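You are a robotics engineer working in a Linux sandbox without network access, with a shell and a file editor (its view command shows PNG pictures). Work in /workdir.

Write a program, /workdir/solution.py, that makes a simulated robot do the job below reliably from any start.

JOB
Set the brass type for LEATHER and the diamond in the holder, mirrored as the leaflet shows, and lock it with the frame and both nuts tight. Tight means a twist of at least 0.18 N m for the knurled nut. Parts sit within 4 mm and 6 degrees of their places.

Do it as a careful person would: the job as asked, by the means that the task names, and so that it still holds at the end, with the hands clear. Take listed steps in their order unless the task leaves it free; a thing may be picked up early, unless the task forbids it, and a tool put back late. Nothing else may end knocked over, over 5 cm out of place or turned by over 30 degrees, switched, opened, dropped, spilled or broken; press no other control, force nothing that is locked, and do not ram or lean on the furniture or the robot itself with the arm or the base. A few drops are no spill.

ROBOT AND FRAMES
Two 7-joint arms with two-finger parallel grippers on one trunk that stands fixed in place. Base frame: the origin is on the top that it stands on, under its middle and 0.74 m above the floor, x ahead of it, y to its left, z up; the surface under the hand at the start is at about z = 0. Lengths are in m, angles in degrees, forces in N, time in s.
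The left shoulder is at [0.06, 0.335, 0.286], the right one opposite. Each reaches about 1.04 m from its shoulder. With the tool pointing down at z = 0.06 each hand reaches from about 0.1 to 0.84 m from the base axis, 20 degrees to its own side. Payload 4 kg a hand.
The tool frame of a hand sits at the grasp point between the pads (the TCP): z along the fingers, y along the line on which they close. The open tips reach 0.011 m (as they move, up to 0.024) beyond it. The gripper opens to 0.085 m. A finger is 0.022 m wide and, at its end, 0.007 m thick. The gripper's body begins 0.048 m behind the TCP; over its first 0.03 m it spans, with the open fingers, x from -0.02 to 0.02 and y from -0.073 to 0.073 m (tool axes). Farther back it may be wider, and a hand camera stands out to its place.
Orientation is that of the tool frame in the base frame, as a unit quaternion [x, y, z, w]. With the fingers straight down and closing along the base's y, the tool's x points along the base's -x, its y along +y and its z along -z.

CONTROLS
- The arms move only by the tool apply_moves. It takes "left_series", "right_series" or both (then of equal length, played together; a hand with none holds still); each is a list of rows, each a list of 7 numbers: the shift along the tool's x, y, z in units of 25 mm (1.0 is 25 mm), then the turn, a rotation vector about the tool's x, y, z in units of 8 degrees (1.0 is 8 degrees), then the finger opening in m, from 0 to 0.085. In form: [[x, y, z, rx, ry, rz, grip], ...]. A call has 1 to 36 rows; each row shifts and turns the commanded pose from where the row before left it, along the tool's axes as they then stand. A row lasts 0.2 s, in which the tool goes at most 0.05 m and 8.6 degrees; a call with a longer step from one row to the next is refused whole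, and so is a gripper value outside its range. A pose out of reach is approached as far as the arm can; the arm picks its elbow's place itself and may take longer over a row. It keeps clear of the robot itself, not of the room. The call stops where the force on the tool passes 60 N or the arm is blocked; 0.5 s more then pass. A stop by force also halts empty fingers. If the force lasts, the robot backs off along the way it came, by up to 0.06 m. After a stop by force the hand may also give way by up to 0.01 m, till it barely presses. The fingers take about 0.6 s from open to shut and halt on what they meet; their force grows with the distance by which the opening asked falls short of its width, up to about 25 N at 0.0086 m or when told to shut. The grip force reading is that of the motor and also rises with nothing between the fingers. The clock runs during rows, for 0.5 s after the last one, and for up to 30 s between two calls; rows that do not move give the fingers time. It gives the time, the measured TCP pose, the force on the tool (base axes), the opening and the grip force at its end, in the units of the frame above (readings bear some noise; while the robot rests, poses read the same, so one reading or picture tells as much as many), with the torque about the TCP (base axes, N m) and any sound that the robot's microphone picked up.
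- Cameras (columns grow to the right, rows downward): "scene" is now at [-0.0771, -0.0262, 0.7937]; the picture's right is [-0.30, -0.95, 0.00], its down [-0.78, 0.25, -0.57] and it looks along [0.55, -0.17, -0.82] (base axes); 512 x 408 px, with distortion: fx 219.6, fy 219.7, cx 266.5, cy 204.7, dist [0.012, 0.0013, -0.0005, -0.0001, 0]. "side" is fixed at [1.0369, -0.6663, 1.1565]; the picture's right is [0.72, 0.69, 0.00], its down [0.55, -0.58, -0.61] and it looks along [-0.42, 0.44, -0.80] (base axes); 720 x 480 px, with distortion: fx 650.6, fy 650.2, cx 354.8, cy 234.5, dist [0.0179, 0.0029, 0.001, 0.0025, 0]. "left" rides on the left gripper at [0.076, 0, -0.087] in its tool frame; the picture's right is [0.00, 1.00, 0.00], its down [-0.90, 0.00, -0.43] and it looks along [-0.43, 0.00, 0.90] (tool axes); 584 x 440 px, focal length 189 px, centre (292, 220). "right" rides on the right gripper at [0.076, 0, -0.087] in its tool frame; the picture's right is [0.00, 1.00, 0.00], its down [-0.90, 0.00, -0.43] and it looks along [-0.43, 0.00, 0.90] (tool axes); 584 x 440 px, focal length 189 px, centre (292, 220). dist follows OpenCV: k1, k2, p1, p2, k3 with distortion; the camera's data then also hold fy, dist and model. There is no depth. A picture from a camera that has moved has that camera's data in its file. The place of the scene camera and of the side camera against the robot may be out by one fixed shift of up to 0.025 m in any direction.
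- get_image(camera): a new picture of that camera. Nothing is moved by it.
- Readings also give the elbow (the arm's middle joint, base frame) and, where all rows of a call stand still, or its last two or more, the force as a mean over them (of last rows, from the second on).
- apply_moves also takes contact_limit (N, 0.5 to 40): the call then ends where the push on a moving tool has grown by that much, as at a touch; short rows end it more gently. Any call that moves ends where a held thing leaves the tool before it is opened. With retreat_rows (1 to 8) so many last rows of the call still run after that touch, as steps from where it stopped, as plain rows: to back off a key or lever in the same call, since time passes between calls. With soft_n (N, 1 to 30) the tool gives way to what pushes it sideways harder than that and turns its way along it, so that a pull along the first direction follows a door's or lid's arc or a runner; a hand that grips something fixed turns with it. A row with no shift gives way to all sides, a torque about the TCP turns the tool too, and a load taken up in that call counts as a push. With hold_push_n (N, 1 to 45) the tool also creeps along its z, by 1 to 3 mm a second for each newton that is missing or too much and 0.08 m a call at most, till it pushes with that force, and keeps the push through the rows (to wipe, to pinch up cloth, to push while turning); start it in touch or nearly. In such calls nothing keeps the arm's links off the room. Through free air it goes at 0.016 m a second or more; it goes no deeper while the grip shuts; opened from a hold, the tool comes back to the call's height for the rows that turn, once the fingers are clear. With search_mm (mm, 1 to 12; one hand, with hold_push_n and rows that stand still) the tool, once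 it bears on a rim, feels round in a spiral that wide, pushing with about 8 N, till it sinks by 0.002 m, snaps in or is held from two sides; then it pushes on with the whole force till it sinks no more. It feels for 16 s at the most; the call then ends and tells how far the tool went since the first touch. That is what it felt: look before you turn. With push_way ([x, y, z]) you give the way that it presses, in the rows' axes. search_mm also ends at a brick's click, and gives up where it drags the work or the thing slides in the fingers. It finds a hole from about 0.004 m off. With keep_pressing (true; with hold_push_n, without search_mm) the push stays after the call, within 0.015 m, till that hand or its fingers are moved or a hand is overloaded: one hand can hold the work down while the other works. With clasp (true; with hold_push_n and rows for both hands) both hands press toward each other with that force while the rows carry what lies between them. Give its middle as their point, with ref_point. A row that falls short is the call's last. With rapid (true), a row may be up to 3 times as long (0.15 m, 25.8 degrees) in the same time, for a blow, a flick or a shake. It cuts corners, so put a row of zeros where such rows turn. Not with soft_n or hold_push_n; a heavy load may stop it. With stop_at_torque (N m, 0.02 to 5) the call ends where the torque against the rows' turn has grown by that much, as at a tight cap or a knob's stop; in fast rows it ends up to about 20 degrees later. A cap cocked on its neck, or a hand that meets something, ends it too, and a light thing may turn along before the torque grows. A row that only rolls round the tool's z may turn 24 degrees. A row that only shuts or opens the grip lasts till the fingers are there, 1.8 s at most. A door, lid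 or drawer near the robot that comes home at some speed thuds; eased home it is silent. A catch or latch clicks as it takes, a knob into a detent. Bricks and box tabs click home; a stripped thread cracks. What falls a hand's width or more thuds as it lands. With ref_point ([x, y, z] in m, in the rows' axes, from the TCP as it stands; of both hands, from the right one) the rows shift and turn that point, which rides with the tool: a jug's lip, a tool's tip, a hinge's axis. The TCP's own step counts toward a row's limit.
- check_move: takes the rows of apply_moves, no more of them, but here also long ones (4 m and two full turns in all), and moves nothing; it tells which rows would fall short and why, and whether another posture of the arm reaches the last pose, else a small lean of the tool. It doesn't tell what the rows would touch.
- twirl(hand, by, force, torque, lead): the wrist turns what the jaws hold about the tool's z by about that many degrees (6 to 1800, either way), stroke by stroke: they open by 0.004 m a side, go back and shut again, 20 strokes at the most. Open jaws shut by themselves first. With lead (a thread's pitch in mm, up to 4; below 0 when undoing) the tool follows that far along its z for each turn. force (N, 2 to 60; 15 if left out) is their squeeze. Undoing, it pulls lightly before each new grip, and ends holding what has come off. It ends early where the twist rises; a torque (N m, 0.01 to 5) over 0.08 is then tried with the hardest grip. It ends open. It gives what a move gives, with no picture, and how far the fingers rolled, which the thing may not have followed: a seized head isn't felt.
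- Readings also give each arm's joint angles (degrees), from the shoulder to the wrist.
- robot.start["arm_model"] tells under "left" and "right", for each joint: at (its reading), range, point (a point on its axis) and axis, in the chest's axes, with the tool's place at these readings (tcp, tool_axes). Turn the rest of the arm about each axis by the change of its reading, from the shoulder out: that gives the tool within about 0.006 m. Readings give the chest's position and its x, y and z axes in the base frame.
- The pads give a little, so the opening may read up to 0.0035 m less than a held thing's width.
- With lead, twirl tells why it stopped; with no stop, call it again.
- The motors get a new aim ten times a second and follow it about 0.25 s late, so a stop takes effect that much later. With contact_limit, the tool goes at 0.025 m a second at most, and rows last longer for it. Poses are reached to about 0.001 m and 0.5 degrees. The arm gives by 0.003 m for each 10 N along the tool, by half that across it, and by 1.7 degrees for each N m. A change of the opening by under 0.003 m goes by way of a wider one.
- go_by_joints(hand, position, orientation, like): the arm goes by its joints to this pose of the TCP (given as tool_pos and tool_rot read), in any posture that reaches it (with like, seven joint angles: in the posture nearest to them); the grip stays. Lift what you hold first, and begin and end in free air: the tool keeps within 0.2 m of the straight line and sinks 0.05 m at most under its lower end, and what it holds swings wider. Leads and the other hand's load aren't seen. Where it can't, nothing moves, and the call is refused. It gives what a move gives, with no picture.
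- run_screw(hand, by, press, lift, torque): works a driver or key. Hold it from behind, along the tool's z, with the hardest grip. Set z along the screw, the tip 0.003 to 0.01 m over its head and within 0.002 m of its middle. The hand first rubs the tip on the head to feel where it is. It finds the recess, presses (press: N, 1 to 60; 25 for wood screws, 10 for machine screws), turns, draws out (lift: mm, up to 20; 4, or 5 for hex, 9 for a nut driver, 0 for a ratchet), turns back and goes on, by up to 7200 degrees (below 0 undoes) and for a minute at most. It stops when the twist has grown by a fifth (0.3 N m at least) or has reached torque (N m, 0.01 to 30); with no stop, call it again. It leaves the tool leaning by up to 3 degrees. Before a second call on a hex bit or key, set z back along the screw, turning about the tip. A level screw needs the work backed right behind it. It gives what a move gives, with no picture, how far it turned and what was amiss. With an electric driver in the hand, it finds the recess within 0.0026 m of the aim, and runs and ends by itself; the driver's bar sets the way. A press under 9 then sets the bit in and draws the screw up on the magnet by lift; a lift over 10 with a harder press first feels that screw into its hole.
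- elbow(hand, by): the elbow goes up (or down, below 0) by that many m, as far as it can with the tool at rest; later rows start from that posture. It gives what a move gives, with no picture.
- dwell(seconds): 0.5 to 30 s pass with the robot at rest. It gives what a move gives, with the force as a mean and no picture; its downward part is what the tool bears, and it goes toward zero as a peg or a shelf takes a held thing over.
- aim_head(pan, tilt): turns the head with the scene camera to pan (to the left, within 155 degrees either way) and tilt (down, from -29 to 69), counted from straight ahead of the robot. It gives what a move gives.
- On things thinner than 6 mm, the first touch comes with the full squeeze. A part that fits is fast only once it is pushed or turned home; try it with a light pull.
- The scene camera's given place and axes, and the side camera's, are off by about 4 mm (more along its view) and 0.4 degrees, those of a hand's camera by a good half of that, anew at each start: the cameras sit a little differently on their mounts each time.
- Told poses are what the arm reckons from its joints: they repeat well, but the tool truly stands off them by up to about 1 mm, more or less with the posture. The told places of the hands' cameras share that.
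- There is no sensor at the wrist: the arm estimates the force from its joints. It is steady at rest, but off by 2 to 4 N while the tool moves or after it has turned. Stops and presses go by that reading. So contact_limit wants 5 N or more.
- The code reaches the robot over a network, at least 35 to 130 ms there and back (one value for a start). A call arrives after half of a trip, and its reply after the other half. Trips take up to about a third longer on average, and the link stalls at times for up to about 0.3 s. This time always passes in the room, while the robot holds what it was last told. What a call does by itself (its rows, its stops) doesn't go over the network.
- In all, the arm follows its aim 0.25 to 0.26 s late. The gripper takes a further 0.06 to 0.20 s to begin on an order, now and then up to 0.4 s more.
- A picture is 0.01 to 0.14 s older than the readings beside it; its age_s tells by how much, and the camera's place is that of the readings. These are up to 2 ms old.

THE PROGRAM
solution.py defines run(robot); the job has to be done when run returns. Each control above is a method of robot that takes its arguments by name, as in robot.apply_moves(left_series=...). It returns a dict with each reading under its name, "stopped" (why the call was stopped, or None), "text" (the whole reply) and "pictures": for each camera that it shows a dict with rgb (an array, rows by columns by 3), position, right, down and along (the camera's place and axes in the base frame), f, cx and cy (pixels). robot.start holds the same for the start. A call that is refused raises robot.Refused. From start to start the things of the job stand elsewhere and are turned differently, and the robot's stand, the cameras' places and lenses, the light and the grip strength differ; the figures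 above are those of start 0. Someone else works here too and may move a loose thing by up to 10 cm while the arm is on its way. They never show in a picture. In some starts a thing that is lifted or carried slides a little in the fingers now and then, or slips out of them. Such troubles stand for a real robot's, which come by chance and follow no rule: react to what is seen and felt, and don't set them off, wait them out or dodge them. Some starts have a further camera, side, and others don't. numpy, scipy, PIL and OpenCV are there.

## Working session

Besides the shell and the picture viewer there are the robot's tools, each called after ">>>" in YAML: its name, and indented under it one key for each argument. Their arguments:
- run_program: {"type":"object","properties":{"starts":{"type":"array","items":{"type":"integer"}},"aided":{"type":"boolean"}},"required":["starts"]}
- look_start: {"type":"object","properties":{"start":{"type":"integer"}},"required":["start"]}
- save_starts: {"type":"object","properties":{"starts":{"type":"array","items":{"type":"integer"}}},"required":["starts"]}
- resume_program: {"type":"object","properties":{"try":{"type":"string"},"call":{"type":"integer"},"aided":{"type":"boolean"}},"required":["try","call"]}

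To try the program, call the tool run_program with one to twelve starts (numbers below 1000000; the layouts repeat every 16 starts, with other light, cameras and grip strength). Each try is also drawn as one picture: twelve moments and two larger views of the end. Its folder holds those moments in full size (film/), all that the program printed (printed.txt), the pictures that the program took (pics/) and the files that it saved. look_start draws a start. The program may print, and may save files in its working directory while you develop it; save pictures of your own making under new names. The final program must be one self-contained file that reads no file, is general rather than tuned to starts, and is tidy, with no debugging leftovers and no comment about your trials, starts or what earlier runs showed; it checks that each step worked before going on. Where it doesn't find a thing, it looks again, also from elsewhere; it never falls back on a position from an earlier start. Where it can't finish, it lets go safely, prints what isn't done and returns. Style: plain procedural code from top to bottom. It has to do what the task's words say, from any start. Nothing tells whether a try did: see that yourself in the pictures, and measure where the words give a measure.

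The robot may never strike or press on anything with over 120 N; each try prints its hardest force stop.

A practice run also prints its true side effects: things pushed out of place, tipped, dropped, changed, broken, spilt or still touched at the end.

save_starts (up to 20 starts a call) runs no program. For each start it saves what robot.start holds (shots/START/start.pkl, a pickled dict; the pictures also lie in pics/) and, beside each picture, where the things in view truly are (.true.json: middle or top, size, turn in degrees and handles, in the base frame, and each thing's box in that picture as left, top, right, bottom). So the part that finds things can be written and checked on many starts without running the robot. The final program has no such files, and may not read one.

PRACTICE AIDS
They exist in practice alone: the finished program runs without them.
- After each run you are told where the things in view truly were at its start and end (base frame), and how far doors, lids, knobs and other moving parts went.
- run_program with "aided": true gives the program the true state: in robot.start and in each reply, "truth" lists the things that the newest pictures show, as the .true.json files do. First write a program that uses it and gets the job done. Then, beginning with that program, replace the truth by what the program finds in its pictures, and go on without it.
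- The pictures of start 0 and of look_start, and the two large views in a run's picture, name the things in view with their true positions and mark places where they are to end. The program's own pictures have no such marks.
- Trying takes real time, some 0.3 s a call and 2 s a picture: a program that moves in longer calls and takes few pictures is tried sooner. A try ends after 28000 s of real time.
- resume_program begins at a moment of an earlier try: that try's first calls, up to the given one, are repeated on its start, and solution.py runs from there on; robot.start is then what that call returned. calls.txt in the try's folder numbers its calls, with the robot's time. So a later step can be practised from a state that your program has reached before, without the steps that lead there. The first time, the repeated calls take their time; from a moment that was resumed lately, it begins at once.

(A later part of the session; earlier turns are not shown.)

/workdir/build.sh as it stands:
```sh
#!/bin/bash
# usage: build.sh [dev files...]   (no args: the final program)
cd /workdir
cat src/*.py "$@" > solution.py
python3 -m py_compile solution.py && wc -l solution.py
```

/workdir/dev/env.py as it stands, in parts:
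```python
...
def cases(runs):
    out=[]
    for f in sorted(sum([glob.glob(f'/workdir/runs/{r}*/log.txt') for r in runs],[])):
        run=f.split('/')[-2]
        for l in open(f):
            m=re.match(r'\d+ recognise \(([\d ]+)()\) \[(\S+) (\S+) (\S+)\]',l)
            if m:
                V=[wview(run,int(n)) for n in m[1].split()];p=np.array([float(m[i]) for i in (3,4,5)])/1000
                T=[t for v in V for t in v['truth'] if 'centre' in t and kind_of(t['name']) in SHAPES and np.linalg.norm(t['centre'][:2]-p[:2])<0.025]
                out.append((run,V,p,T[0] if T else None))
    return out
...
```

>>> run_program:
  starts: [123,124,125,126,127,128,129,130,131,132,133,134]
  aided: true

```text
start 123: the program ran to its end; ended at 1344 s after 560 calls; force stops 0; side effects: none; picture: runs/033_start123/film.png
truly, at the start (base frame, m): letter l type middle [0.583, 0.035, 0.012], turned 88.0 degrees; letter e type middle [0.598, 0.137, 0.012], turned -148.0 degrees; letter a type middle [0.101, 0.11, 0.01], turned -74.0 degrees; letter t type middle [0.356, -0.112, 0.012], turned -81.0 degrees; letter h type middle [0.08, -0.237, 0.012], turned -146.0 degrees; letter e type middle [0.488, 0.132, 0.012], turned 155.0 degrees; letter r type middle [0.266, 0.208, 0.012], turned 24.0 degrees; diamond type middle [0.275, -0.124, 0.006], turned -68.0 degrees; locking frame middle [0.807, -0.006, 0.024], turned 74.0 degrees; knurled nut middle [0.665, 0.136, 0.012], turned -103.0 degrees; knurled nut middle [0.908, -0.061, 0.021], turned -146.0 degrees; leaflet middle [0.57, 0.316, 0.133], turned 3.0 degrees; type board middle [0.194, -0.007, 0.005], turned 1.0 degrees; letter n type middle [0.169, -0.07, 0.021], turned -1.0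 degrees; letter f type middle [0.116, -0.009, 0.021], turned 6.0 degrees
truly, at the end (base frame, m): letter l type middle [0.562, -0.042, 0.036], turned 0.0 degrees; letter e type middle [0.474, -0.042, 0.036], turned 1.0 degrees; letter a type middle [0.529, -0.042, 0.036], turned 0.0 degrees; letter t type middle [0.51, -0.042, 0.036], turned 0.0 degrees; letter h type middle [0.492, -0.042, 0.036], turned -180.0 degrees; letter e type middle [0.547, -0.042, 0.036], turned 0.0 degrees; letter r type middle [0.455, -0.042, 0.036], turned 1.0 degrees; diamond type middle [0.438, -0.042, 0.036], turned -179.0 degrees; locking frame middle [0.5, -0.042, 0.035], turned 0.0 degrees; knurled nut middle [0.605, -0.042, 0.048], turned -162.0 degrees; knurled nut middle [0.395, -0.042, 0.048], turned 165.0 degrees
Done: the type is set and locked.

start 124: the program ran to its end; ended at 1267 s after 559 calls; force stops 0; side effects: none; picture: runs/033_start124/film.png
truly, at the start (base frame, m): letter l type middle [0.208, 0.036, 0.021], turned -49.0 degrees; letter e type middle [0.464, -0.126, 0.012], turned -57.0 degrees; letter a type middle [0.486, 0.071, 0.012], turned 35.0 degrees; letter t type middle [0.435, 0.091, 0.012], turned 107.0 degrees; letter h type middle [0.387, 0.079, 0.012], turned -11.0 degrees; letter e type middle [0.194, 0.237, 0.012], turned 179.0 degrees; letter r type middle [0.402, -0.153, 0.012], turned 60.0 degrees; diamond type middle [0.085, -0.232, 0.012], turned -83.0 degrees; locking frame middle [0.796, -0.039, 0.024], turned 64.0 degrees; knurled nut middle [0.629, 0.073, 0.012], turned 111.0 degrees; knurled nut middle [0.939, -0.028, 0.021], turned -129.0 degrees; leaflet middle [0.584, 0.267, 0.133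], turned 2.0 degrees; letter n type middle [0.162, -0.092, 0.021], turned -1.0 degrees; type board middle [0.187, -0.03, 0.005], turned 1.0 degrees
truly, at the end (base frame, m): letter l type middle [0.562, -0.042, 0.036], turned 0.0 degrees; letter e type middle [0.475, -0.042, 0.036], turned 0.0 degrees; letter a type middle [0.529, -0.042, 0.036], turned 0.0 degrees; letter t type middle [0.51, -0.042, 0.036], turned 0.0 degrees; letter h type middle [0.492, -0.042, 0.036], turned 0.0 degrees; letter e type middle [0.547, -0.042, 0.036], turned 0.0 degrees; letter r type middle [0.456, -0.042, 0.036], turned 0.0 degrees; diamond type middle [0.438, -0.042, 0.036], turned -180.0 degrees; locking frame middle [0.499, -0.041, 0.035], turned 0.0 degrees; knurled nut middle [0.395, -0.042, 0.048], turned 19.0 degrees; knurled nut middle [0.605, -0.042, 0.048], turned -79.0 degrees
Done: the type is set and locked.

start 125: the program ran to its end; ended at 1102 s after 415 calls; force stops 0; side effects: none; picture: runs/033_start125/film.png
truly, at the start (base frame, m): letter l type middle [0.349, 0.068, 0.012], turned 174.0 degrees; letter e type middle [0.102, 0.071, 0.021], turned 35.0 degrees; letter a type middle [0.226, 0.18, 0.012], turned 106.0 degrees; letter t type middle [0.39, -0.149, 0.012], turned 113.0 degrees; letter h type middle [0.296, 0.066, 0.021], turned -155.0 degrees; letter e type middle [0.414, 0.038, 0.012], turned -50.0 degrees; letter r type middle [0.166, -0.142, 0.012], turned -18.0 degrees; diamond type middle [0.252, -0.176, 0.012], turned -99.0 degrees; locking frame middle [0.758, -0.024, 0.024], turned 88.0 degrees; knurled nut middle [0.486, 0.076, 0.012], turned -6.0 degrees; knurled nut middle [0.625, -0.151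, 0.012], turned -37.0 degrees; leaflet middle [0.48, 0.306, 0.133], turned 2.0 degrees; type board middle [0.2, -0.012, 0.005], turned 0.0 degrees; letter n type middle [0.174, -0.074, 0.021], turned -2.0 degrees; letter f type middle [0.122, -0.012, 0.021], turned 5.0 degrees
truly, at the end (base frame, m): letter l type middle [0.562, -0.042, 0.036], turned 0.0 degrees; letter e type middle [0.475, -0.042, 0.036], turned 0.0 degrees; letter a type middle [0.529, -0.042, 0.036], turned 0.0 degrees; letter t type middle [0.51, -0.042, 0.036], turned 0.0 degrees; letter h type middle [0.492, -0.042, 0.036], turned 180.0 degrees; letter e type middle [0.547, -0.042, 0.036], turned 0.0 degrees; letter r type middle [0.456, -0.042, 0.036], turned 0.0 degrees; diamond type middle [0.439, -0.042, 0.036], turned 180.0 degrees; locking frame middle [0.499, -0.041, 0.035], turned 0.0 degrees; knurled nut middle [0.395, -0.042, 0.048], turned -35.0 degrees; knurled nut middle [0.605, -0.042, 0.048], turned -30.0 degrees
Done: the type is set and locked.

start 126: the program ran to its end; ended at 1075 s after 393 calls; force stops 0; side effects: none; picture: runs/033_start126/film.png
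truly, at the start (base frame, m): letter l type middle [0.21, 0.151, 0.012], turned -32.0 degrees; letter e type middle [0.21, -0.225, 0.012], turned 90.0 degrees; letter a type middle [0.386, 0.101, 0.012], turned -14.0 degrees; letter t type middle [0.367, 0.037, 0.012], turned -1.0 degrees; letter h type middle [0.301, -0.012, 0.021], turned 118.0 degrees; letter e type middle [0.158, 0.017, 0.021], turned -62.0 degrees; letter r type middle [0.508, 0.086, 0.012], turned -63.0 degrees; diamond type middle [0.463, 0.075, 0.012], turned 85.0 degrees; locking frame middle [0.773, 0.039, 0.024], turned 78.0 degrees; knurled nut middle [0.624, -0.182, 0.012], turned -126.0 degrees; knurled nut middle [0.56, -0.132, 0.012], turned 141.0 degrees; leaflet middle [0.437, 0.291, 0.133], turned 2.0 degrees; letter n type middle [0.174, -0.074, 0.021], turned -2.0 degrees; type board middle [0.2, -0.012, 0.005], turned 0.0 degrees
truly, at the end (base frame, m): letter l type middle [0.562, -0.042, 0.036], turned 0.0 degrees; letter e type middle [0.475, -0.043, 0.036], turned 0.0 degrees; letter a type middle [0.529, -0.042, 0.036], turned 0.0 degrees; letter t type middle [0.51, -0.042, 0.036], turned 0.0 degrees; letter h type middle [0.492, -0.042, 0.036], turned 180.0 degrees; letter e type middle [0.547, -0.042, 0.036], turned 0.0 degrees; letter r type middle [0.456, -0.042, 0.036], turned 0.0 degrees; diamond type middle [0.439, -0.042, 0.036], turned 0.0 degrees; locking frame middle [0.501, -0.042, 0.035], turned 0.0 degrees; knurled nut middle [0.395, -0.042, 0.048], turned -156.0 degrees; knurled nut middle [0.605, -0.042, 0.048], turned 144.0 degrees
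Done: the type is set and locked.

start 127: the program ran to its end; ended at 1257 s after 523 calls; force stops 0; side effects: none; picture: runs/033_start127/film.png
truly, at the start (base frame, m): letter l type middle [0.458, -0.037, 0.012], turned 162.0 degrees; letter e type middle [0.41, 0.129, 0.012], turned -113.0 degrees; letter a type middle [0.533, -0.178, 0.012], turned -52.0 degrees; letter t type middle [0.364, -0.339, 0.012], turned -162.0 degrees; letter h type middle [0.153, -0.158, 0.012], turned -65.0 degrees; letter e type middle [0.015, 0.098, 0.012], turned -21.0 degrees; letter r type middle [0.323, 0.063, 0.012], turned 70.0 degrees; diamond type middle [0.359, -0.078, 0.012], turned -143.0 degrees; locking frame middle [0.609, -0.377, 0.024], turned 51.0 degrees; knurled nut middle [0.751, -0.548, 0.012], turned 157.0 degrees; knurled nut middle [0.533, -0.389, 0.021], turned -155.0 degrees; leaflet middle [0.623, -0.011, 0.133], turned -42.0 degrees; frame rest middle [0.64, -0.402, 0.011], turned -39.0 degrees; type board middle [0.204, -0.008, 0.005], turned -45.0 degrees
truly, at the end (base frame, m): letter l type middle [0.438, -0.286, 0.036], turned -45.0 degrees; letter e type middle [0.376, -0.224, 0.036], turned -45.0 degrees; letter a type middle [0.415, -0.263, 0.036], turned -45.0 degrees; letter t type middle [0.402, -0.249, 0.036], turned -45.0 degrees; letter h type middle [0.39, -0.236, 0.036], turned -45.0 degrees; letter e type middle [0.428, -0.275, 0.036], turned -45.0 degrees; letter r type middle [0.363, -0.21, 0.036], turned -45.0 degrees; diamond type middle [0.352, -0.198, 0.036], turned 135.0 degrees; locking frame middle [0.395, -0.241, 0.035], turned 135.0 degrees; knurled nut middle [0.32, -0.168,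 0.048], turned -51.0 degrees; knurled nut middle [0.469, -0.316, 0.048], turned -143.0 degrees
Done: the type is set and locked.

start 128: the program ran to its end; ended at 1108 s after 424 calls; force stops 0; side effects: none; picture: runs/033_start128/film.png
truly, at the start (base frame, m): letter l type middle [0.457, 0.032, 0.012], turned -116.0 degrees; letter e type middle [0.267, -0.296, 0.012], turned -114.0 degrees; letter a type middle [0.164, 0.033, 0.021], turned -6.0 degrees; letter t type middle [0.472, -0.179, 0.012], turned 156.0 degrees; letter h type middle [0.49, -0.122, 0.012], turned -7.0 degrees; letter e type middle [0.228, 0.167, 0.012], turned -50.0 degrees; letter r type middle [0.316, -0.138, 0.012], turned -178.0 degrees; diamond type middle [0.389, 0.099, 0.012], turned 61.0 degrees; locking frame middle [0.806, -0.092, 0.024], turned 98.0 degrees; knurled nut middle [0.665, 0.058, 0.012], turned 111.0 degrees; knurled nut middle [0.903, 0.013, 0.021], turned 6.0 degrees; leaflet middle [0.618, 0.264, 0.133], turned -7.0 degrees; type board middle [0.2, -0.012, 0.005], turned 0.0 degrees
truly, at the end (base frame, m): letter l type middle [0.562, -0.042, 0.036], turned 0.0 degrees; letter e type middle [0.547, -0.042, 0.036], turned 0.0 degrees; letter a type middle [0.529, -0.042, 0.036], turned 0.0 degrees; letter t type middle [0.51, -0.042, 0.036], turned 0.0 degrees; letter h type middle [0.492, -0.042, 0.036], turned 0.0 degrees; letter e type middle [0.475, -0.042, 0.036], turned 0.0 degrees; letter r type middle [0.456, -0.042, 0.036], turned 0.0 degrees; diamond type middle [0.439, -0.042, 0.036], turned -1.0 degrees; locking frame middle [0.501, -0.041, 0.035], turned 180.0 degrees; knurled nut middle [0.605, -0.042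, 0.048], turned 66.0 degrees; knurled nut middle [0.395, -0.042, 0.048], turned -9.0 degrees
Done: the type is set and locked.

start 129: the program ran to its end; ended at 1134 s after 447 calls; force stops 0; side effects: none; picture: runs/033_start129/film.png
truly, at the start (base frame, m): letter l type middle [0.303, -0.009, 0.021], turned 22.0 degrees; letter e type middle [0.126, -0.105, 0.021], turned -82.0 degrees; letter a type middle [0.551, 0.054, 0.012], turned 99.0 degrees; letter t type middle [0.12, 0.102, 0.012], turned -89.0 degrees; letter h type middle [0.347, -0.106, 0.012], turned -73.0 degrees; letter e type middle [0.521, -0.187, 0.012], turned 54.0 degrees; letter r type middle [0.551, -0.133, 0.012], turned 77.0 degrees; diamond type middle [0.421, 0.071, 0.012], turned 121.0 degrees; locking frame middle [0.735, 0.045, 0.024], turned 82.0 degrees; knurled nut middle [0.786, -0.02, 0.021], turned -151.0 degrees; knurled nut middle [0.949, -0.107, 0.012], turned 107.0 degrees; leaflet middle [0.48, 0.316, 0.133], turned -2.0 degrees; letter n type middle [0.177, -0.112, 0.021], turned -1.0 degrees; type board middle [0.203, -0.05, 0.005], turned 1.0 degrees; letter f type middle [0.125, -0.05, 0.021], turned 6.0 degrees
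truly, at the end (base frame, m): letter l type middle [0.563, -0.042, 0.036], turned 0.0 degrees; letter e type middle [0.547, -0.042, 0.036], turned 0.0 degrees; letter a type middle [0.529, -0.041, 0.036], turned 0.0 degrees; letter t type middle [0.51, -0.041, 0.036], turned 0.0 degrees; letter h type middle [0.492, -0.041, 0.036], turned 0.0 degrees; letter e type middle [0.475, -0.042, 0.036], turned 0.0 degrees; letter r type middle [0.456, -0.042, 0.036], turned 0.0 degrees; diamond type middle [0.439, -0.042, 0.036], turned 179.0 degrees; locking frame middle [0.501, -0.041, 0.035], turned 0.0 degrees; knurled nut middle [0.395, -0.042, 0.048], turned -134.0 degrees; knurled nut middle [0.605, -0.042, 0.048], turned -166.0 degrees
Done: the type is set and locked.

start 130: the program ran to its end; ended at 1141 s after 441 calls; force stops 0; side effects: none; picture: runs/033_start130/film.png
truly, at the start (base frame, m): letter l type middle [0.01, -0.125, 0.012], turned -74.0 degrees; letter e type middle [0.412, 0.099, 0.012], turned 151.0 degrees; letter a type middle [0.176, 0.213, 0.012], turned -110.0 degrees; letter t type middle [0.16, -0.198, 0.012], turned -95.0 degrees; letter h type middle [0.217, 0.134, 0.012], turned -167.0 degrees; letter e type middle [0.175, 0.034, 0.021], turned 156.0 degrees; letter r type middle [0.09, 0.032, 0.021], turned -105.0 degrees; diamond type middle [0.506, 0.122, 0.012], turned 97.0 degrees; locking frame middle [0.802, -0.08, 0.024], turned 101.0 degrees; knurled nut middle [0.558, 0.158, 0.012], turned 17.0 degrees; knurled nut middle [0.559, 0.08, 0.012], turned -144.0 degrees; leaflet middle [0.49, 0.311, 0.133], turned 2.0 degrees; letter n type middle [0.169, -0.082, 0.021], turned 0.0 degrees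; type board middle [0.193, -0.019, 0.005], turned 2.0 degrees; letter f type middle [0.115, -0.021, 0.021], turned 7.0 degrees
truly, at the end (base frame, m): letter l type middle [0.562, -0.042, 0.036], turned 0.0 degrees; letter e type middle [0.475, -0.042, 0.036], turned 0.0 degrees; letter a type middle [0.529, -0.042, 0.036], turned 0.0 degrees; letter t type middle [0.51, -0.042, 0.036], turned 0.0 degrees; letter h type middle [0.492, -0.042, 0.036], turned 180.0 degrees; letter e type middle [0.547, -0.042, 0.036], turned 0.0 degrees; letter r type middle [0.456, -0.042, 0.036], turned 0.0 degrees; diamond type middle [0.439, -0.042, 0.036], turned 180.0 degrees; locking frame middle [0.501, -0.042, 0.035], turned 180.0 degrees; knurled nut middle [0.605, -0.042, 0.048], turned -36.0 degrees; knurled nut middle [0.395, -0.042, 0.048], turned -168.0 degrees
Done: the type is set and locked.

start 131: the program ran to its end; ended at 1095 s after 420 calls; force stops 0; side effects: none; picture: runs/033_start131/film.png
truly, at the start (base frame, m): letter l type middle [0.295, -0.209, 0.012], turned -19.0 degrees; letter e type middle [0.345, 0.054, 0.012], turned -155.0 degrees; letter a type middle [0.244, -0.203, 0.012], turned 21.0 degrees; letter t type middle [0.108, 0.08, 0.021], turned 65.0 degrees; letter h type middle [0.256, 0.158, 0.012], turned 138.0 degrees; letter e type middle [0.46, 0.111, 0.012], turned -82.0 degrees; letter r type middle [0.435, -0.163, 0.012], turned 143.0 degrees; diamond type middle [0.053, -0.124, 0.012], turned 161.0 degrees; locking frame middle [0.791, -0.005, 0.024], turned 101.0 degrees; knurled nut middle [0.594, 0.176, 0.012], turned -33.0 degrees; knurled nut middle [0.659, -0.171, 0.012], turned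 -69.0 degrees; leaflet middle [0.434, 0.323, 0.133], turned -3.0 degrees; type board middle [0.2, -0.012, 0.005], turned 0.0 degrees; letter n type middle [0.174, -0.074, 0.021], turned -2.0 degrees; letter f type middle [0.122, -0.012, 0.021], turned 5.0 degrees
truly, at the end (base frame, m): letter l type middle [0.562, -0.042, 0.036], turned 0.0 degrees; letter e type middle [0.474, -0.042, 0.036], turned 0.0 degrees; letter a type middle [0.529, -0.042, 0.036], turned 0.0 degrees; letter t type middle [0.51, -0.042, 0.036], turned 0.0 degrees; letter h type middle [0.492, -0.042, 0.036], turned 180.0 degrees; letter e type middle [0.547, -0.042, 0.036], turned 0.0 degrees; letter r type middle [0.455, -0.042, 0.036], turned 0.0 degrees; diamond type middle [0.438, -0.042, 0.036], turned -180.0 degrees; locking frame middle [0.501, -0.041, 0.035], turned 180.0 degrees; knurled nut middle [0.605, -0.042, 0.048], turned -82.0 degrees; knurled nut middle [0.395, -0.042, 0.048], turned -90.0 degrees
Done: the type is set and locked.

start 132: the program ran to its end; ended at 1203 s after 483 calls; force stops 0; side effects: none; picture: runs/033_start132/film.png
truly, at the start (base frame, m): letter l type middle [0.281, -0.131, 0.008], turned 63.0 degrees; letter e type middle [0.194, -0.171, 0.012], turned -127.0 degrees; letter a type middle [0.55, 0.034, 0.012], turned -147.0 degrees; letter t type middle [0.134, 0.046, 0.021], turned 114.0 degrees; letter h type middle [0.455, 0.096, 0.012], turned -77.0 degrees; letter e type middle [0.504, 0.101, 0.012], turned 23.0 degrees; letter r type middle [0.215, -0.236, 0.012], turned -59.0 degrees; diamond type middle [0.243, 0.19, 0.012], turned 78.0 degrees; locking frame middle [0.797, 0.028, 0.024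], turned 57.0 degrees; knurled nut middle [0.518, -0.231, 0.012], turned 14.0 degrees; knurled nut middle [0.797, -0.113, 0.021], turned -18.0 degrees; leaflet middle [0.568, 0.307, 0.133], turned -4.0 degrees; type board middle [0.2, -0.012, 0.005], turned 0.0 degrees; letter n type middle [0.174, -0.074, 0.021], turned -2.0 degrees; letter f type middle [0.122, -0.012, 0.021], turned 5.0 degrees
truly, at the end (base frame, m): letter l type middle [0.562, -0.042, 0.036], turned 0.0 degrees; letter e type middle [0.475, -0.043, 0.036], turned 0.0 degrees; letter a type middle [0.529, -0.042, 0.036], turned 0.0 degrees; letter t type middle [0.51, -0.042, 0.036], turned 0.0 degrees; letter h type middle [0.492, -0.042, 0.036], turned 0.0 degrees; letter e type middle [0.547, -0.042, 0.036], turned 0.0 degrees; letter r type middle [0.456, -0.043, 0.036], turned 0.0 degrees; diamond type middle [0.439, -0.042, 0.036], turned 1.0 degrees; locking frame middle [0.501, -0.042, 0.035], turned 0.0 degrees; knurled nut middle [0.395, -0.042, 0.048], turned 41.0 degrees; knurled nut middle [0.605, -0.042, 0.048], turned -5.0 degrees
Done: the type is set and locked.

start 133: the program ran to its end; ended at 1484 s after 966 calls; force stops 0; side effects: none; picture: runs/033_start133/film.png
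truly, at the start (base frame, m): letter l type middle [0.339, -0.004, 0.008], turned 130.0 degrees; letter e type middle [0.581, -0.159, 0.012], turned -20.0 degrees; letter a type middle [0.1, 0.052, 0.021], turned 150.0 degrees; letter t type middle [0.467, 0.057, 0.012], turned -138.0 degrees; letter h type middle [0.381, 0.063, 0.012], turned -147.0 degrees; letter e type middle [0.159, -0.222, 0.012], turned -117.0 degrees; letter r type middle [0.086, -0.131, 0.012], turned -156.0 degrees; diamond type middle [0.044, -0.088, 0.012], turned 177.0 degrees; locking frame middle [0.744, -0.093, 0.024], turned 99.0 degrees; knurled nut middle [0.591, -0.212, 0.012], turned -88.0 degrees; knurled nut middle [0.868, 0.082, 0.012], turned -102.0 degrees; leaflet middle [0.492, 0.325, 0.133], turned 0.0 degrees; frame rest middle [0.783, -0.086, 0.011], turned 9.0 degrees; type board middle [0.2, -0.012, 0.005], turned 0.0 degrees; letter n type middle [0.174, -0.074, 0.021], turned -2.0 degrees; letter f type middle [0.122, -0.012, 0.021], turned 5.0 degrees
truly, at the end (base frame, m): letter l type middle [0.562, -0.042, 0.036], turned 0.0 degrees; letter e type middle [0.44, -0.151, 0.012], turned -1.0 degrees; letter a type middle [0.528, -0.043, 0.036], turned 0.0 degrees; letter t type middle [0.513, 0.06, 0.012], turned -1.0 degrees; letter h type middle [0.495, 0.06, 0.012], turned 179.0 degrees; letter e type middle [0.547, -0.043, 0.036], turned 0.0 degrees; letter r type middle [0.56, -0.152, 0.012], turned 0.0 degrees; diamond type middle [0.501, -0.152, 0.012], turned 180.0 degrees; locking frame middle [0.506, 0.06, 0.01], turned 177.0 degrees; knurled nut middle [0.591, -0.212, 0.012], turned -88.0 degrees; knurled nut middle [0.868, 0.082, 0.012],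 turned -102.0 degrees
Not done: setting the letter T, setting the letter H, setting the letter E, setting the letter R, setting the diamond, setting the frame, setting the nut, setting the nut

start 134: the program ran to its end; ended at 1224 s after 460 calls; force stops 0; side effects: none; picture: runs/033_start134/film.png
truly, at the start (base frame, m): letter l type middle [0.406, -0.005, 0.012], turned 63.0 degrees; letter e type middle [0.285, -0.256, 0.012], turned 135.0 degrees; letter a type middle [0.297, 0.08, 0.021], turned -132.0 degrees; letter t type middle [-0.041, -0.116, 0.012], turned -23.0 degrees; letter h type middle [0.426, -0.115, 0.012], turned -21.0 degrees; letter e type middle [0.328, -0.327, 0.012], turned 169.0 degrees; letter r type middle [0.495, -0.118, 0.012], turned -28.0 degrees; diamond type middle [0.191, -0.151, 0.012], turned 9.0 degrees; locking frame middle [0.558, -0.512, 0.024], turned 48.0 degrees; knurled nut middle [0.566, -0.304, 0.012], turned 137.0 degrees; knurled nut middle [0.54, -0.176, 0.012], turned -73.0 degrees; leaflet middle [0.673, -0.068, 0.133], turned -50.0 degrees; frame rest middle [0.587, -0.539, 0.011], turned -42.0 degrees; type board middle [0.217, 0.038, 0.005], turned -39.0 degrees
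truly, at the end (base frame, m): letter l type middle [0.439, -0.286, 0.036], turned -45.0 degrees; letter e type middle [0.377, -0.224, 0.036], turned -45.0 degrees; letter a type middle [0.415, -0.263, 0.036], turned -45.0 degrees; letter t type middle [0.402, -0.249, 0.036], turned -45.0 degrees; letter h type middle [0.389, -0.237, 0.036], turned -45.0 degrees; letter e type middle [0.428, -0.275, 0.036], turned -45.0 degrees; letter r type middle [0.364, -0.211, 0.036], turned -45.0 degrees; diamond type middle [0.35, -0.198, 0.036], turned -45.0 degrees; locking frame middle [0.395, -0.241, 0.035], turned -45.0 degrees; knurled nut middle [0.32, -0.168, 0.048], turned 153.0 degrees; knurled nut middle [0.469, -0.316, 0.048], turned -95.0 degrees
Done: the type is set and locked.
```

```bash
cd /workdir; ./build.sh; cmp solution.py dev/solution_032.py && echo clean; grep -H VERIFY runs/033_start*/log.txt | sed -e 's/runs\/033_//' -e 's/\/log.txt//' | sed -E 's/off \[[^]]*\]//g' | cut -c1-120
```

```text
1747 solution.py
clean
start123:1318 VERIFY (nut  165 0) (nut  165 0) 1 the twist at the wrist rose to the torqu
start123:1339 VERIFY (nut  -162 0) (nut  -162 0) 1 the twist at the wrist rose to the torqu
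start124:1242 VERIFY (nut  19 0) (nut  19 0) 60 None
start124:1262 VERIFY (nut  -85 0) (nut  -79 0) 2 the twist at the wrist rose to the torqu
start125:1076 VERIFY (nut  -35 0) (nut  -35 0) 21 the twist at the wrist rose to the torqu
start125:1096 VERIFY (nut  -30 0) (nut  -30 0) 2 the twist at the wrist rose to the torqu
start126:1049 VERIFY (nut  -156 0) (nut  -156 0) 0 the twist at the wrist rose to the torqu
start126:1070 VERIFY (nut  144 0) (nut  144 0) 1 the twist at the wrist rose to the torqu
start127:1233 VERIFY (nut  -51 0) (nut  -51 0) 21 the twist at the wrist rose to the torqu
start127:1253 VERIFY (nut  -150 0) (nut  -143 0) 2 the twist at the wrist rose to the torqu
start128:1082 VERIFY (nut  -8 0) (nut  -9 0) 21 the twist at the wrist rose to the torqu
start128:1103 VERIFY (nut  66 0) (nut  66 0) 2 the twist at the wrist rose to the torqu
start129:1110 VERIFY (nut  -132 0) (nut  -134 0) 0 the twist at the wrist rose to the torqu
start129:1130 VERIFY (nut  -165 0) (nut  -166 0) 1 the twist at the wrist rose to the torqu
start130:1114 VERIFY (nut  -169 0) (nut  -168 0) 1 the twist at the wrist rose to the torqu
start130:1135 VERIFY (nut  -36 0) (nut  -36 0) 22 the twist at the wrist rose to the torqu
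start131:1069 VERIFY (nut  -90 0) (nut  -90 0) 2 the twist at the wrist rose to the torqu
start131:1090 VERIFY (nut  -82 0) (nut  -82 0) 2 the twist at the wrist rose to the torqu
start132:1177 VERIFY (nut  41 0) (nut  41 0) 2 the twist at the wrist rose to the torqu
start132:1198 VERIFY (nut  -5 0) (nut  -5 0) 21 the twist at the wrist rose to the torqu
start134:1199 VERIFY (nut  153 0) (nut  153 0) 0 the twist at the wrist rose to the torqu
start134:1219 VERIFY (nut  -95 0) (nut  -95 0) 1 the twist at the wrist rose to the torqu
```

```bash
cd /workdir; wc -l runs/033_start133/log.txt; grep -n -m1 "plan frame" runs/033_start133/log.txt; n=$(grep -n -m1 "plan frame" runs/033_start133/log.txt | cut -d: -f1); sed -n "$((n-16)),$((n+62))p" runs/033_start133/log.txt | grep -v refused | sed -E 's/ cpu [0-9.e-]+//' | cut -c1-210
```

```text
214 runs/033_start133/log.txt
106:711 == plan frame [743 -92.3 23.5] skip 0 (right seat lean -15 to [499 -41.6 34.5]) cpu 0.612
671 == plan D [499 58 12] skip 0 (right seat lean 0 to [437 -41.7 36])
675 sighted 440 D  [-0.3 0.1 0 0 0 -1] 0.0809 (D off [0.8 0.2 0] -120 0)
694 press [0.2 -0.2 -0.4] 0.004 stop (0.6 1.2 1.5) w 18.8 41.2
694 insert ok [0.3 -0.1 -0.4]
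697 sighted 456 D seat [-0.2 0.5 0 0 0 0.3] 0.0722 (D off [0.9 -0.7 0] -180 0)
697 check_line 8
703 sighted 459 L seat NONE 0.0722 (L off [1.7 -0.7 0] 0 0)
703 sighted 461 L seat [0.7 0.1 0 0 0 0] 0.0211 (L off [0.9 -0.8 0] 0 0)
703 sighted 459 E seat [1 0.5 0 0 0 0.4] 0.0374 (E off [0.3 -1.5 0] 0 0)
703 sighted 459 A seat [1.5 0.6 0 0 0 -0.4] 0.0357 (A off [0.2 -1.5 0] 0 0)
703 sighted 459 T seat [2 0.8 0 0 0 1] 0.0308 (T off [0.1 -1.2 0] 0 0)
703 sighted 459 H seat [0.5 0.6 0 0 0 0.2] 0.0293 (H off [0 -1.5 0] 180 0)
703 sighted 459 E seat [2 0.4 0 0 0 0.5] 0.0414 (E off [0.4 -1.5 0] 0 0)
703 sighted 459 R seat [-0.9 0 0 0 0 -0.1] 0.0536 (R off [0.2 -1.1 0] 0 0)
703 sighted 459 D seat [0.2 0.4 0 0 0 2.7] 0.0552 (D off [0.7 -1.2 0] -180 0)
711 recognise (465 467 469) [322 -5.8 15.5] () (D off [116 -36.2 20.5] -180 0)
711 == plan frame [743 -92.3 23.5] skip 0 (right seat lean -15 to [499 -41.6 34.5])
716 sighted 472 frame  [0.2 -0.1 0 0 0 0.1] 0.943 (frame off [1 -0.9 0.5] 99 0)
740 press [0.1 -0.6 6.9] 0.004 stop (0.5 -1.9 -2.1) w 44 39.1
740 SEARCH (the right tool went since the first touch: [0.0018, -0.0068, 0.0007] stopped in row 2 (right hand): the held thing left the tool; the commanded pose is now the measured one)
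758 SEARCH (the right tool went since the first touch: [-0.0001, -0.0022, 0.001])
775 SEARCH (the right tool went since the first touch: [-0.0022, -0.0005, 0.0002])
794 insert FAILED [-7.4 -13.8 49.7]
802 press [1.3 0.2 2.8] 0  (0.6 2.2 0.3) w 19.3 41.8
806 look at frame [499 58.4 2.5]
822 fit_frame (512 514 516) (([0.505 0.0604 0.0055] [-0.996 -0.0872 0 0.0872 -0.996 0 0 0 1])) [505 59.9 11.5] 177 tilt 0 1 (frame off [1.2 0.1 -1.5] 177 0)
822 find_frame 516 (([505 59.9 11.5] 177 0 (frame off [1.2 0.1 -1.5] 177 0)))
830 recognise (518 520 522) [502 57.7 15.5] ((H 0.28 0 0 1) (H 0.28 0 180 1) (H 0.281 0 0 1)) (H off [1.1 -0.2 0] 179 0)
830 BRING FAILED
830 check_line 8
840 sighted 524 L seat [0.4 -0.4 0 0 0 -0.6] 0.0234 (L off [0.2 -0.3 0] 0 0)
840 sighted 524 E seat [0.3 -1.2 0 0 0 0.9] 0.0428 (E off [1 -0.9 0] 0 0)
840 sighted 524 A seat [0.3 -1.2 0 0 0 0.1] 0.0344 (A off [0.4 -0.7 0] 0 0)
840 sighted 524 T seat NONE 0.299 (A off [20.1 -1.4 0] 0 0)
840 sighted 526 T seat NONE 0.253 (A off [20.1 -1.4 0] 0 0)
840 sighted 528 T seat NONE 0.461 (A off [20.1 -1.4 0] 0 0)
840 sighted 524 H seat NONE 0.15 (E off [-18.5 -1.9 0] 0 0)
840 sighted 526 H seat NONE 0.0871 (E off [-18.5 -1.9 0] 0 0)
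840 sighted 528 H seat NONE 0.168 (E off [-18.5 -1.9 0] 0 0)
840 sighted 524 E seat [-0.1 -1.3 0 0 0 0.8] 0.0488 (E off [0.5 -0.8 0] 0 0)
840 sighted 524 R seat [-4.3 -1.2 0 0 0 0.2] 0.0461 (R off [1.6 0.1 0] 0 0)
840 sighted 524 D seat [-1.9 -0.6 0 0 0 0.4] 0.0619 (D off [0.8 -0.1 0] 180 0)
840 == plan D [437 -41.3 36] skip 0 (right move lean 0 to [500 -152 12])
847 sighted 531 D  [-1.6 -0.5 0 0 0 -0.1] 0.175 (D off [0.5 -0.2 0] 180 0)
863 press [0 -0.1 -0.2] 0.005 stop (0 -0.8 2.3) w 19.3 41.7
865 look at D [500 -152 12]
873 recognise (547 549 551) [500 -152 15.5] ((D 0.133 0 0 1) (D 0.133 0 -180 1)) (D off [0.8 -1 0] 180 0)
873 == plan R [457 -40.8 36] skip 0 (right move lean 0 to [560 -152 12])
879 sighted 554 R  [-3.7 -0.8 0 0 0 -0.2] 0.159 (R off [1 -0.3 0] 0 0)
896 press [-0.2 0 0.1] 0.005 stop (0.6 -0.2 0.8) w 18.8 41.4
898 look at R [560 -152 12]
906 recognise (570 572 574) [560 -152 15.5] ((R 0.095 0 0 1) (F 0.167 0 0 1) (F 0.23 0 -10 1)) (R off [0.7 -1.3 0] 0 0)
906 == plan E [473 -40.9 36] skip 0 (right move lean 0 to [440 -152 12])
912 sighted 577 E  [-0.5 -1.1 0 0 0 2.4] 0.178 (E off [0.8 -1 0] 0 0)
920 PRINT The letter E slipped out of the fingers.
922 LOOK AGAIN E [472 -42 36]
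936 recognise (593 595 597) [467 -44.9 38.6] ((E 0.212 0.024 1 1) (E 0.213 0.024 1 1) (E 0.32 0.024 180 1)) (E off [0.3 -0.6 0] 0 0)
949 recognise (599 601 603) [502 57.1 15.5] ((H 0.258 0 -1 1) (H 0.258 0 179 1) (T 0.269 0 -1 1)) (H off [0.6 -0.4 0] 179 0)
961 recognise (605 607 609) [514 52 15.5] ((T 0.201 0 -1 1) (T 0.202 0 -2 1) (T 0.212 0 10 0.9)) (T off [0.5 -0.6 0] -1 0)
961 TAKE FAILED
961 BRING FAILED
961 check_line 3
972 sighted 611 L seat [1.8 -0.5 0 0 0 -0.9] 0.0202 (L off [-1.1 -0.3 0] 0 0)
972 sighted 611 E seat [1.6 -1.2 0 0 0 3.4] 0.0395 (E off [-0.3 -0.9 0] 0 0)
972 sighted 611 A seat [1.6 -1 0 0 0 -1.1] 0.0505 (A off [-0.9 -0.8 0] 0 0)
972 == plan E [466 -41.4 36] skip 0 (right move lean 0 to [440 -152 12])
983 sighted 618 E  [-1 0 0 0 0 -0.6] 0.16 (E off [1.3 -0.6 0] 0 0)
1000 press [-0.2 0 -0.1] 0.005 stop (1.2 -0.5 1.3) w 19.3 41.5
1002 look at E [440 -152 12]
1009 recognise (634 636 638) [440 -152 15.5] ((E 0.107 0 -1 1) (E 0.281 0 -180 1)) (E off [0 -0.3 0] -1 0)
1009 search False
1038 survey (640 642 644 646 648 650 652 654) ([695 -30] [718 -166] [533 54] [756 -156])
1044 recognise (656 658 660) [533 53.7 15.5] ((T 0.218 0 -1 1) (T 0.218 0 0 1) (T 0.277 0 180 1)) (T off [0.8 -0.5 0] -1 0)
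1058 recognise (662 664 666) [695 -30.2 15.5] () (L off [-133 -11.8 20.5] 0 0)
1064 recognise (668 670 672) [718 -166 15.5] () (nut off [-127 -45.6 -3.5] -88 0)
1071 recognise (674 676 678) [756 -156 15.5] ((R 0.402 0.009 87 0.9) (R 0.406 0.009 152 1) (N 0.421 0.009 82 0.9)) (nut off [-142 -50.8 -10.3] -88 0)
1071 search True
1102 survey (681 683 685 687 689 691 693 695) ([120 -11] [173 -72] [495 57] [436 -154] [494 -153] [552 -152] [590 -212] [867 82] [717 -31] [755 -155])
1112 fit_frame (697 699 701) (([0.505 0.0604 0.0055] [-0.996 -0.0872 0 0.0872 -0.996 0 0 0 1])) [505 59.9 11.5] 177 tilt 0 1 (frame off [1.3 0.1 -1.5] 177 0)
```

```bash
cd /workdir; ls; ls runs | tail -15; wc -l src/*.py
```

```text
__pycache__
build.sh
compact.py
dev
ft.sh
pics
py
runs
shots
show_truth.py
solution.py
src
start0
sub.py
032_start120
032_start121
032_start122
033_start123
033_start124
033_start125
033_start126
033_start127
033_start128
033_start129
033_start130
033_start131
033_start132
033_start133
033_start134
   82 src/10_head.py
  111 src/20_model.py
   34 src/25_hand.py
  125 src/30_pictures.py
  175 src/40_arms.py
   87 src/45_moves.py
  116 src/50_edges.py
  208 src/55_brass.py
   31 src/60_room.py
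  204 src/65_looking.py
  201 src/70_grasps.py
  211 src/80_handling.py
  162 src/90_main.py
 1747 total
```

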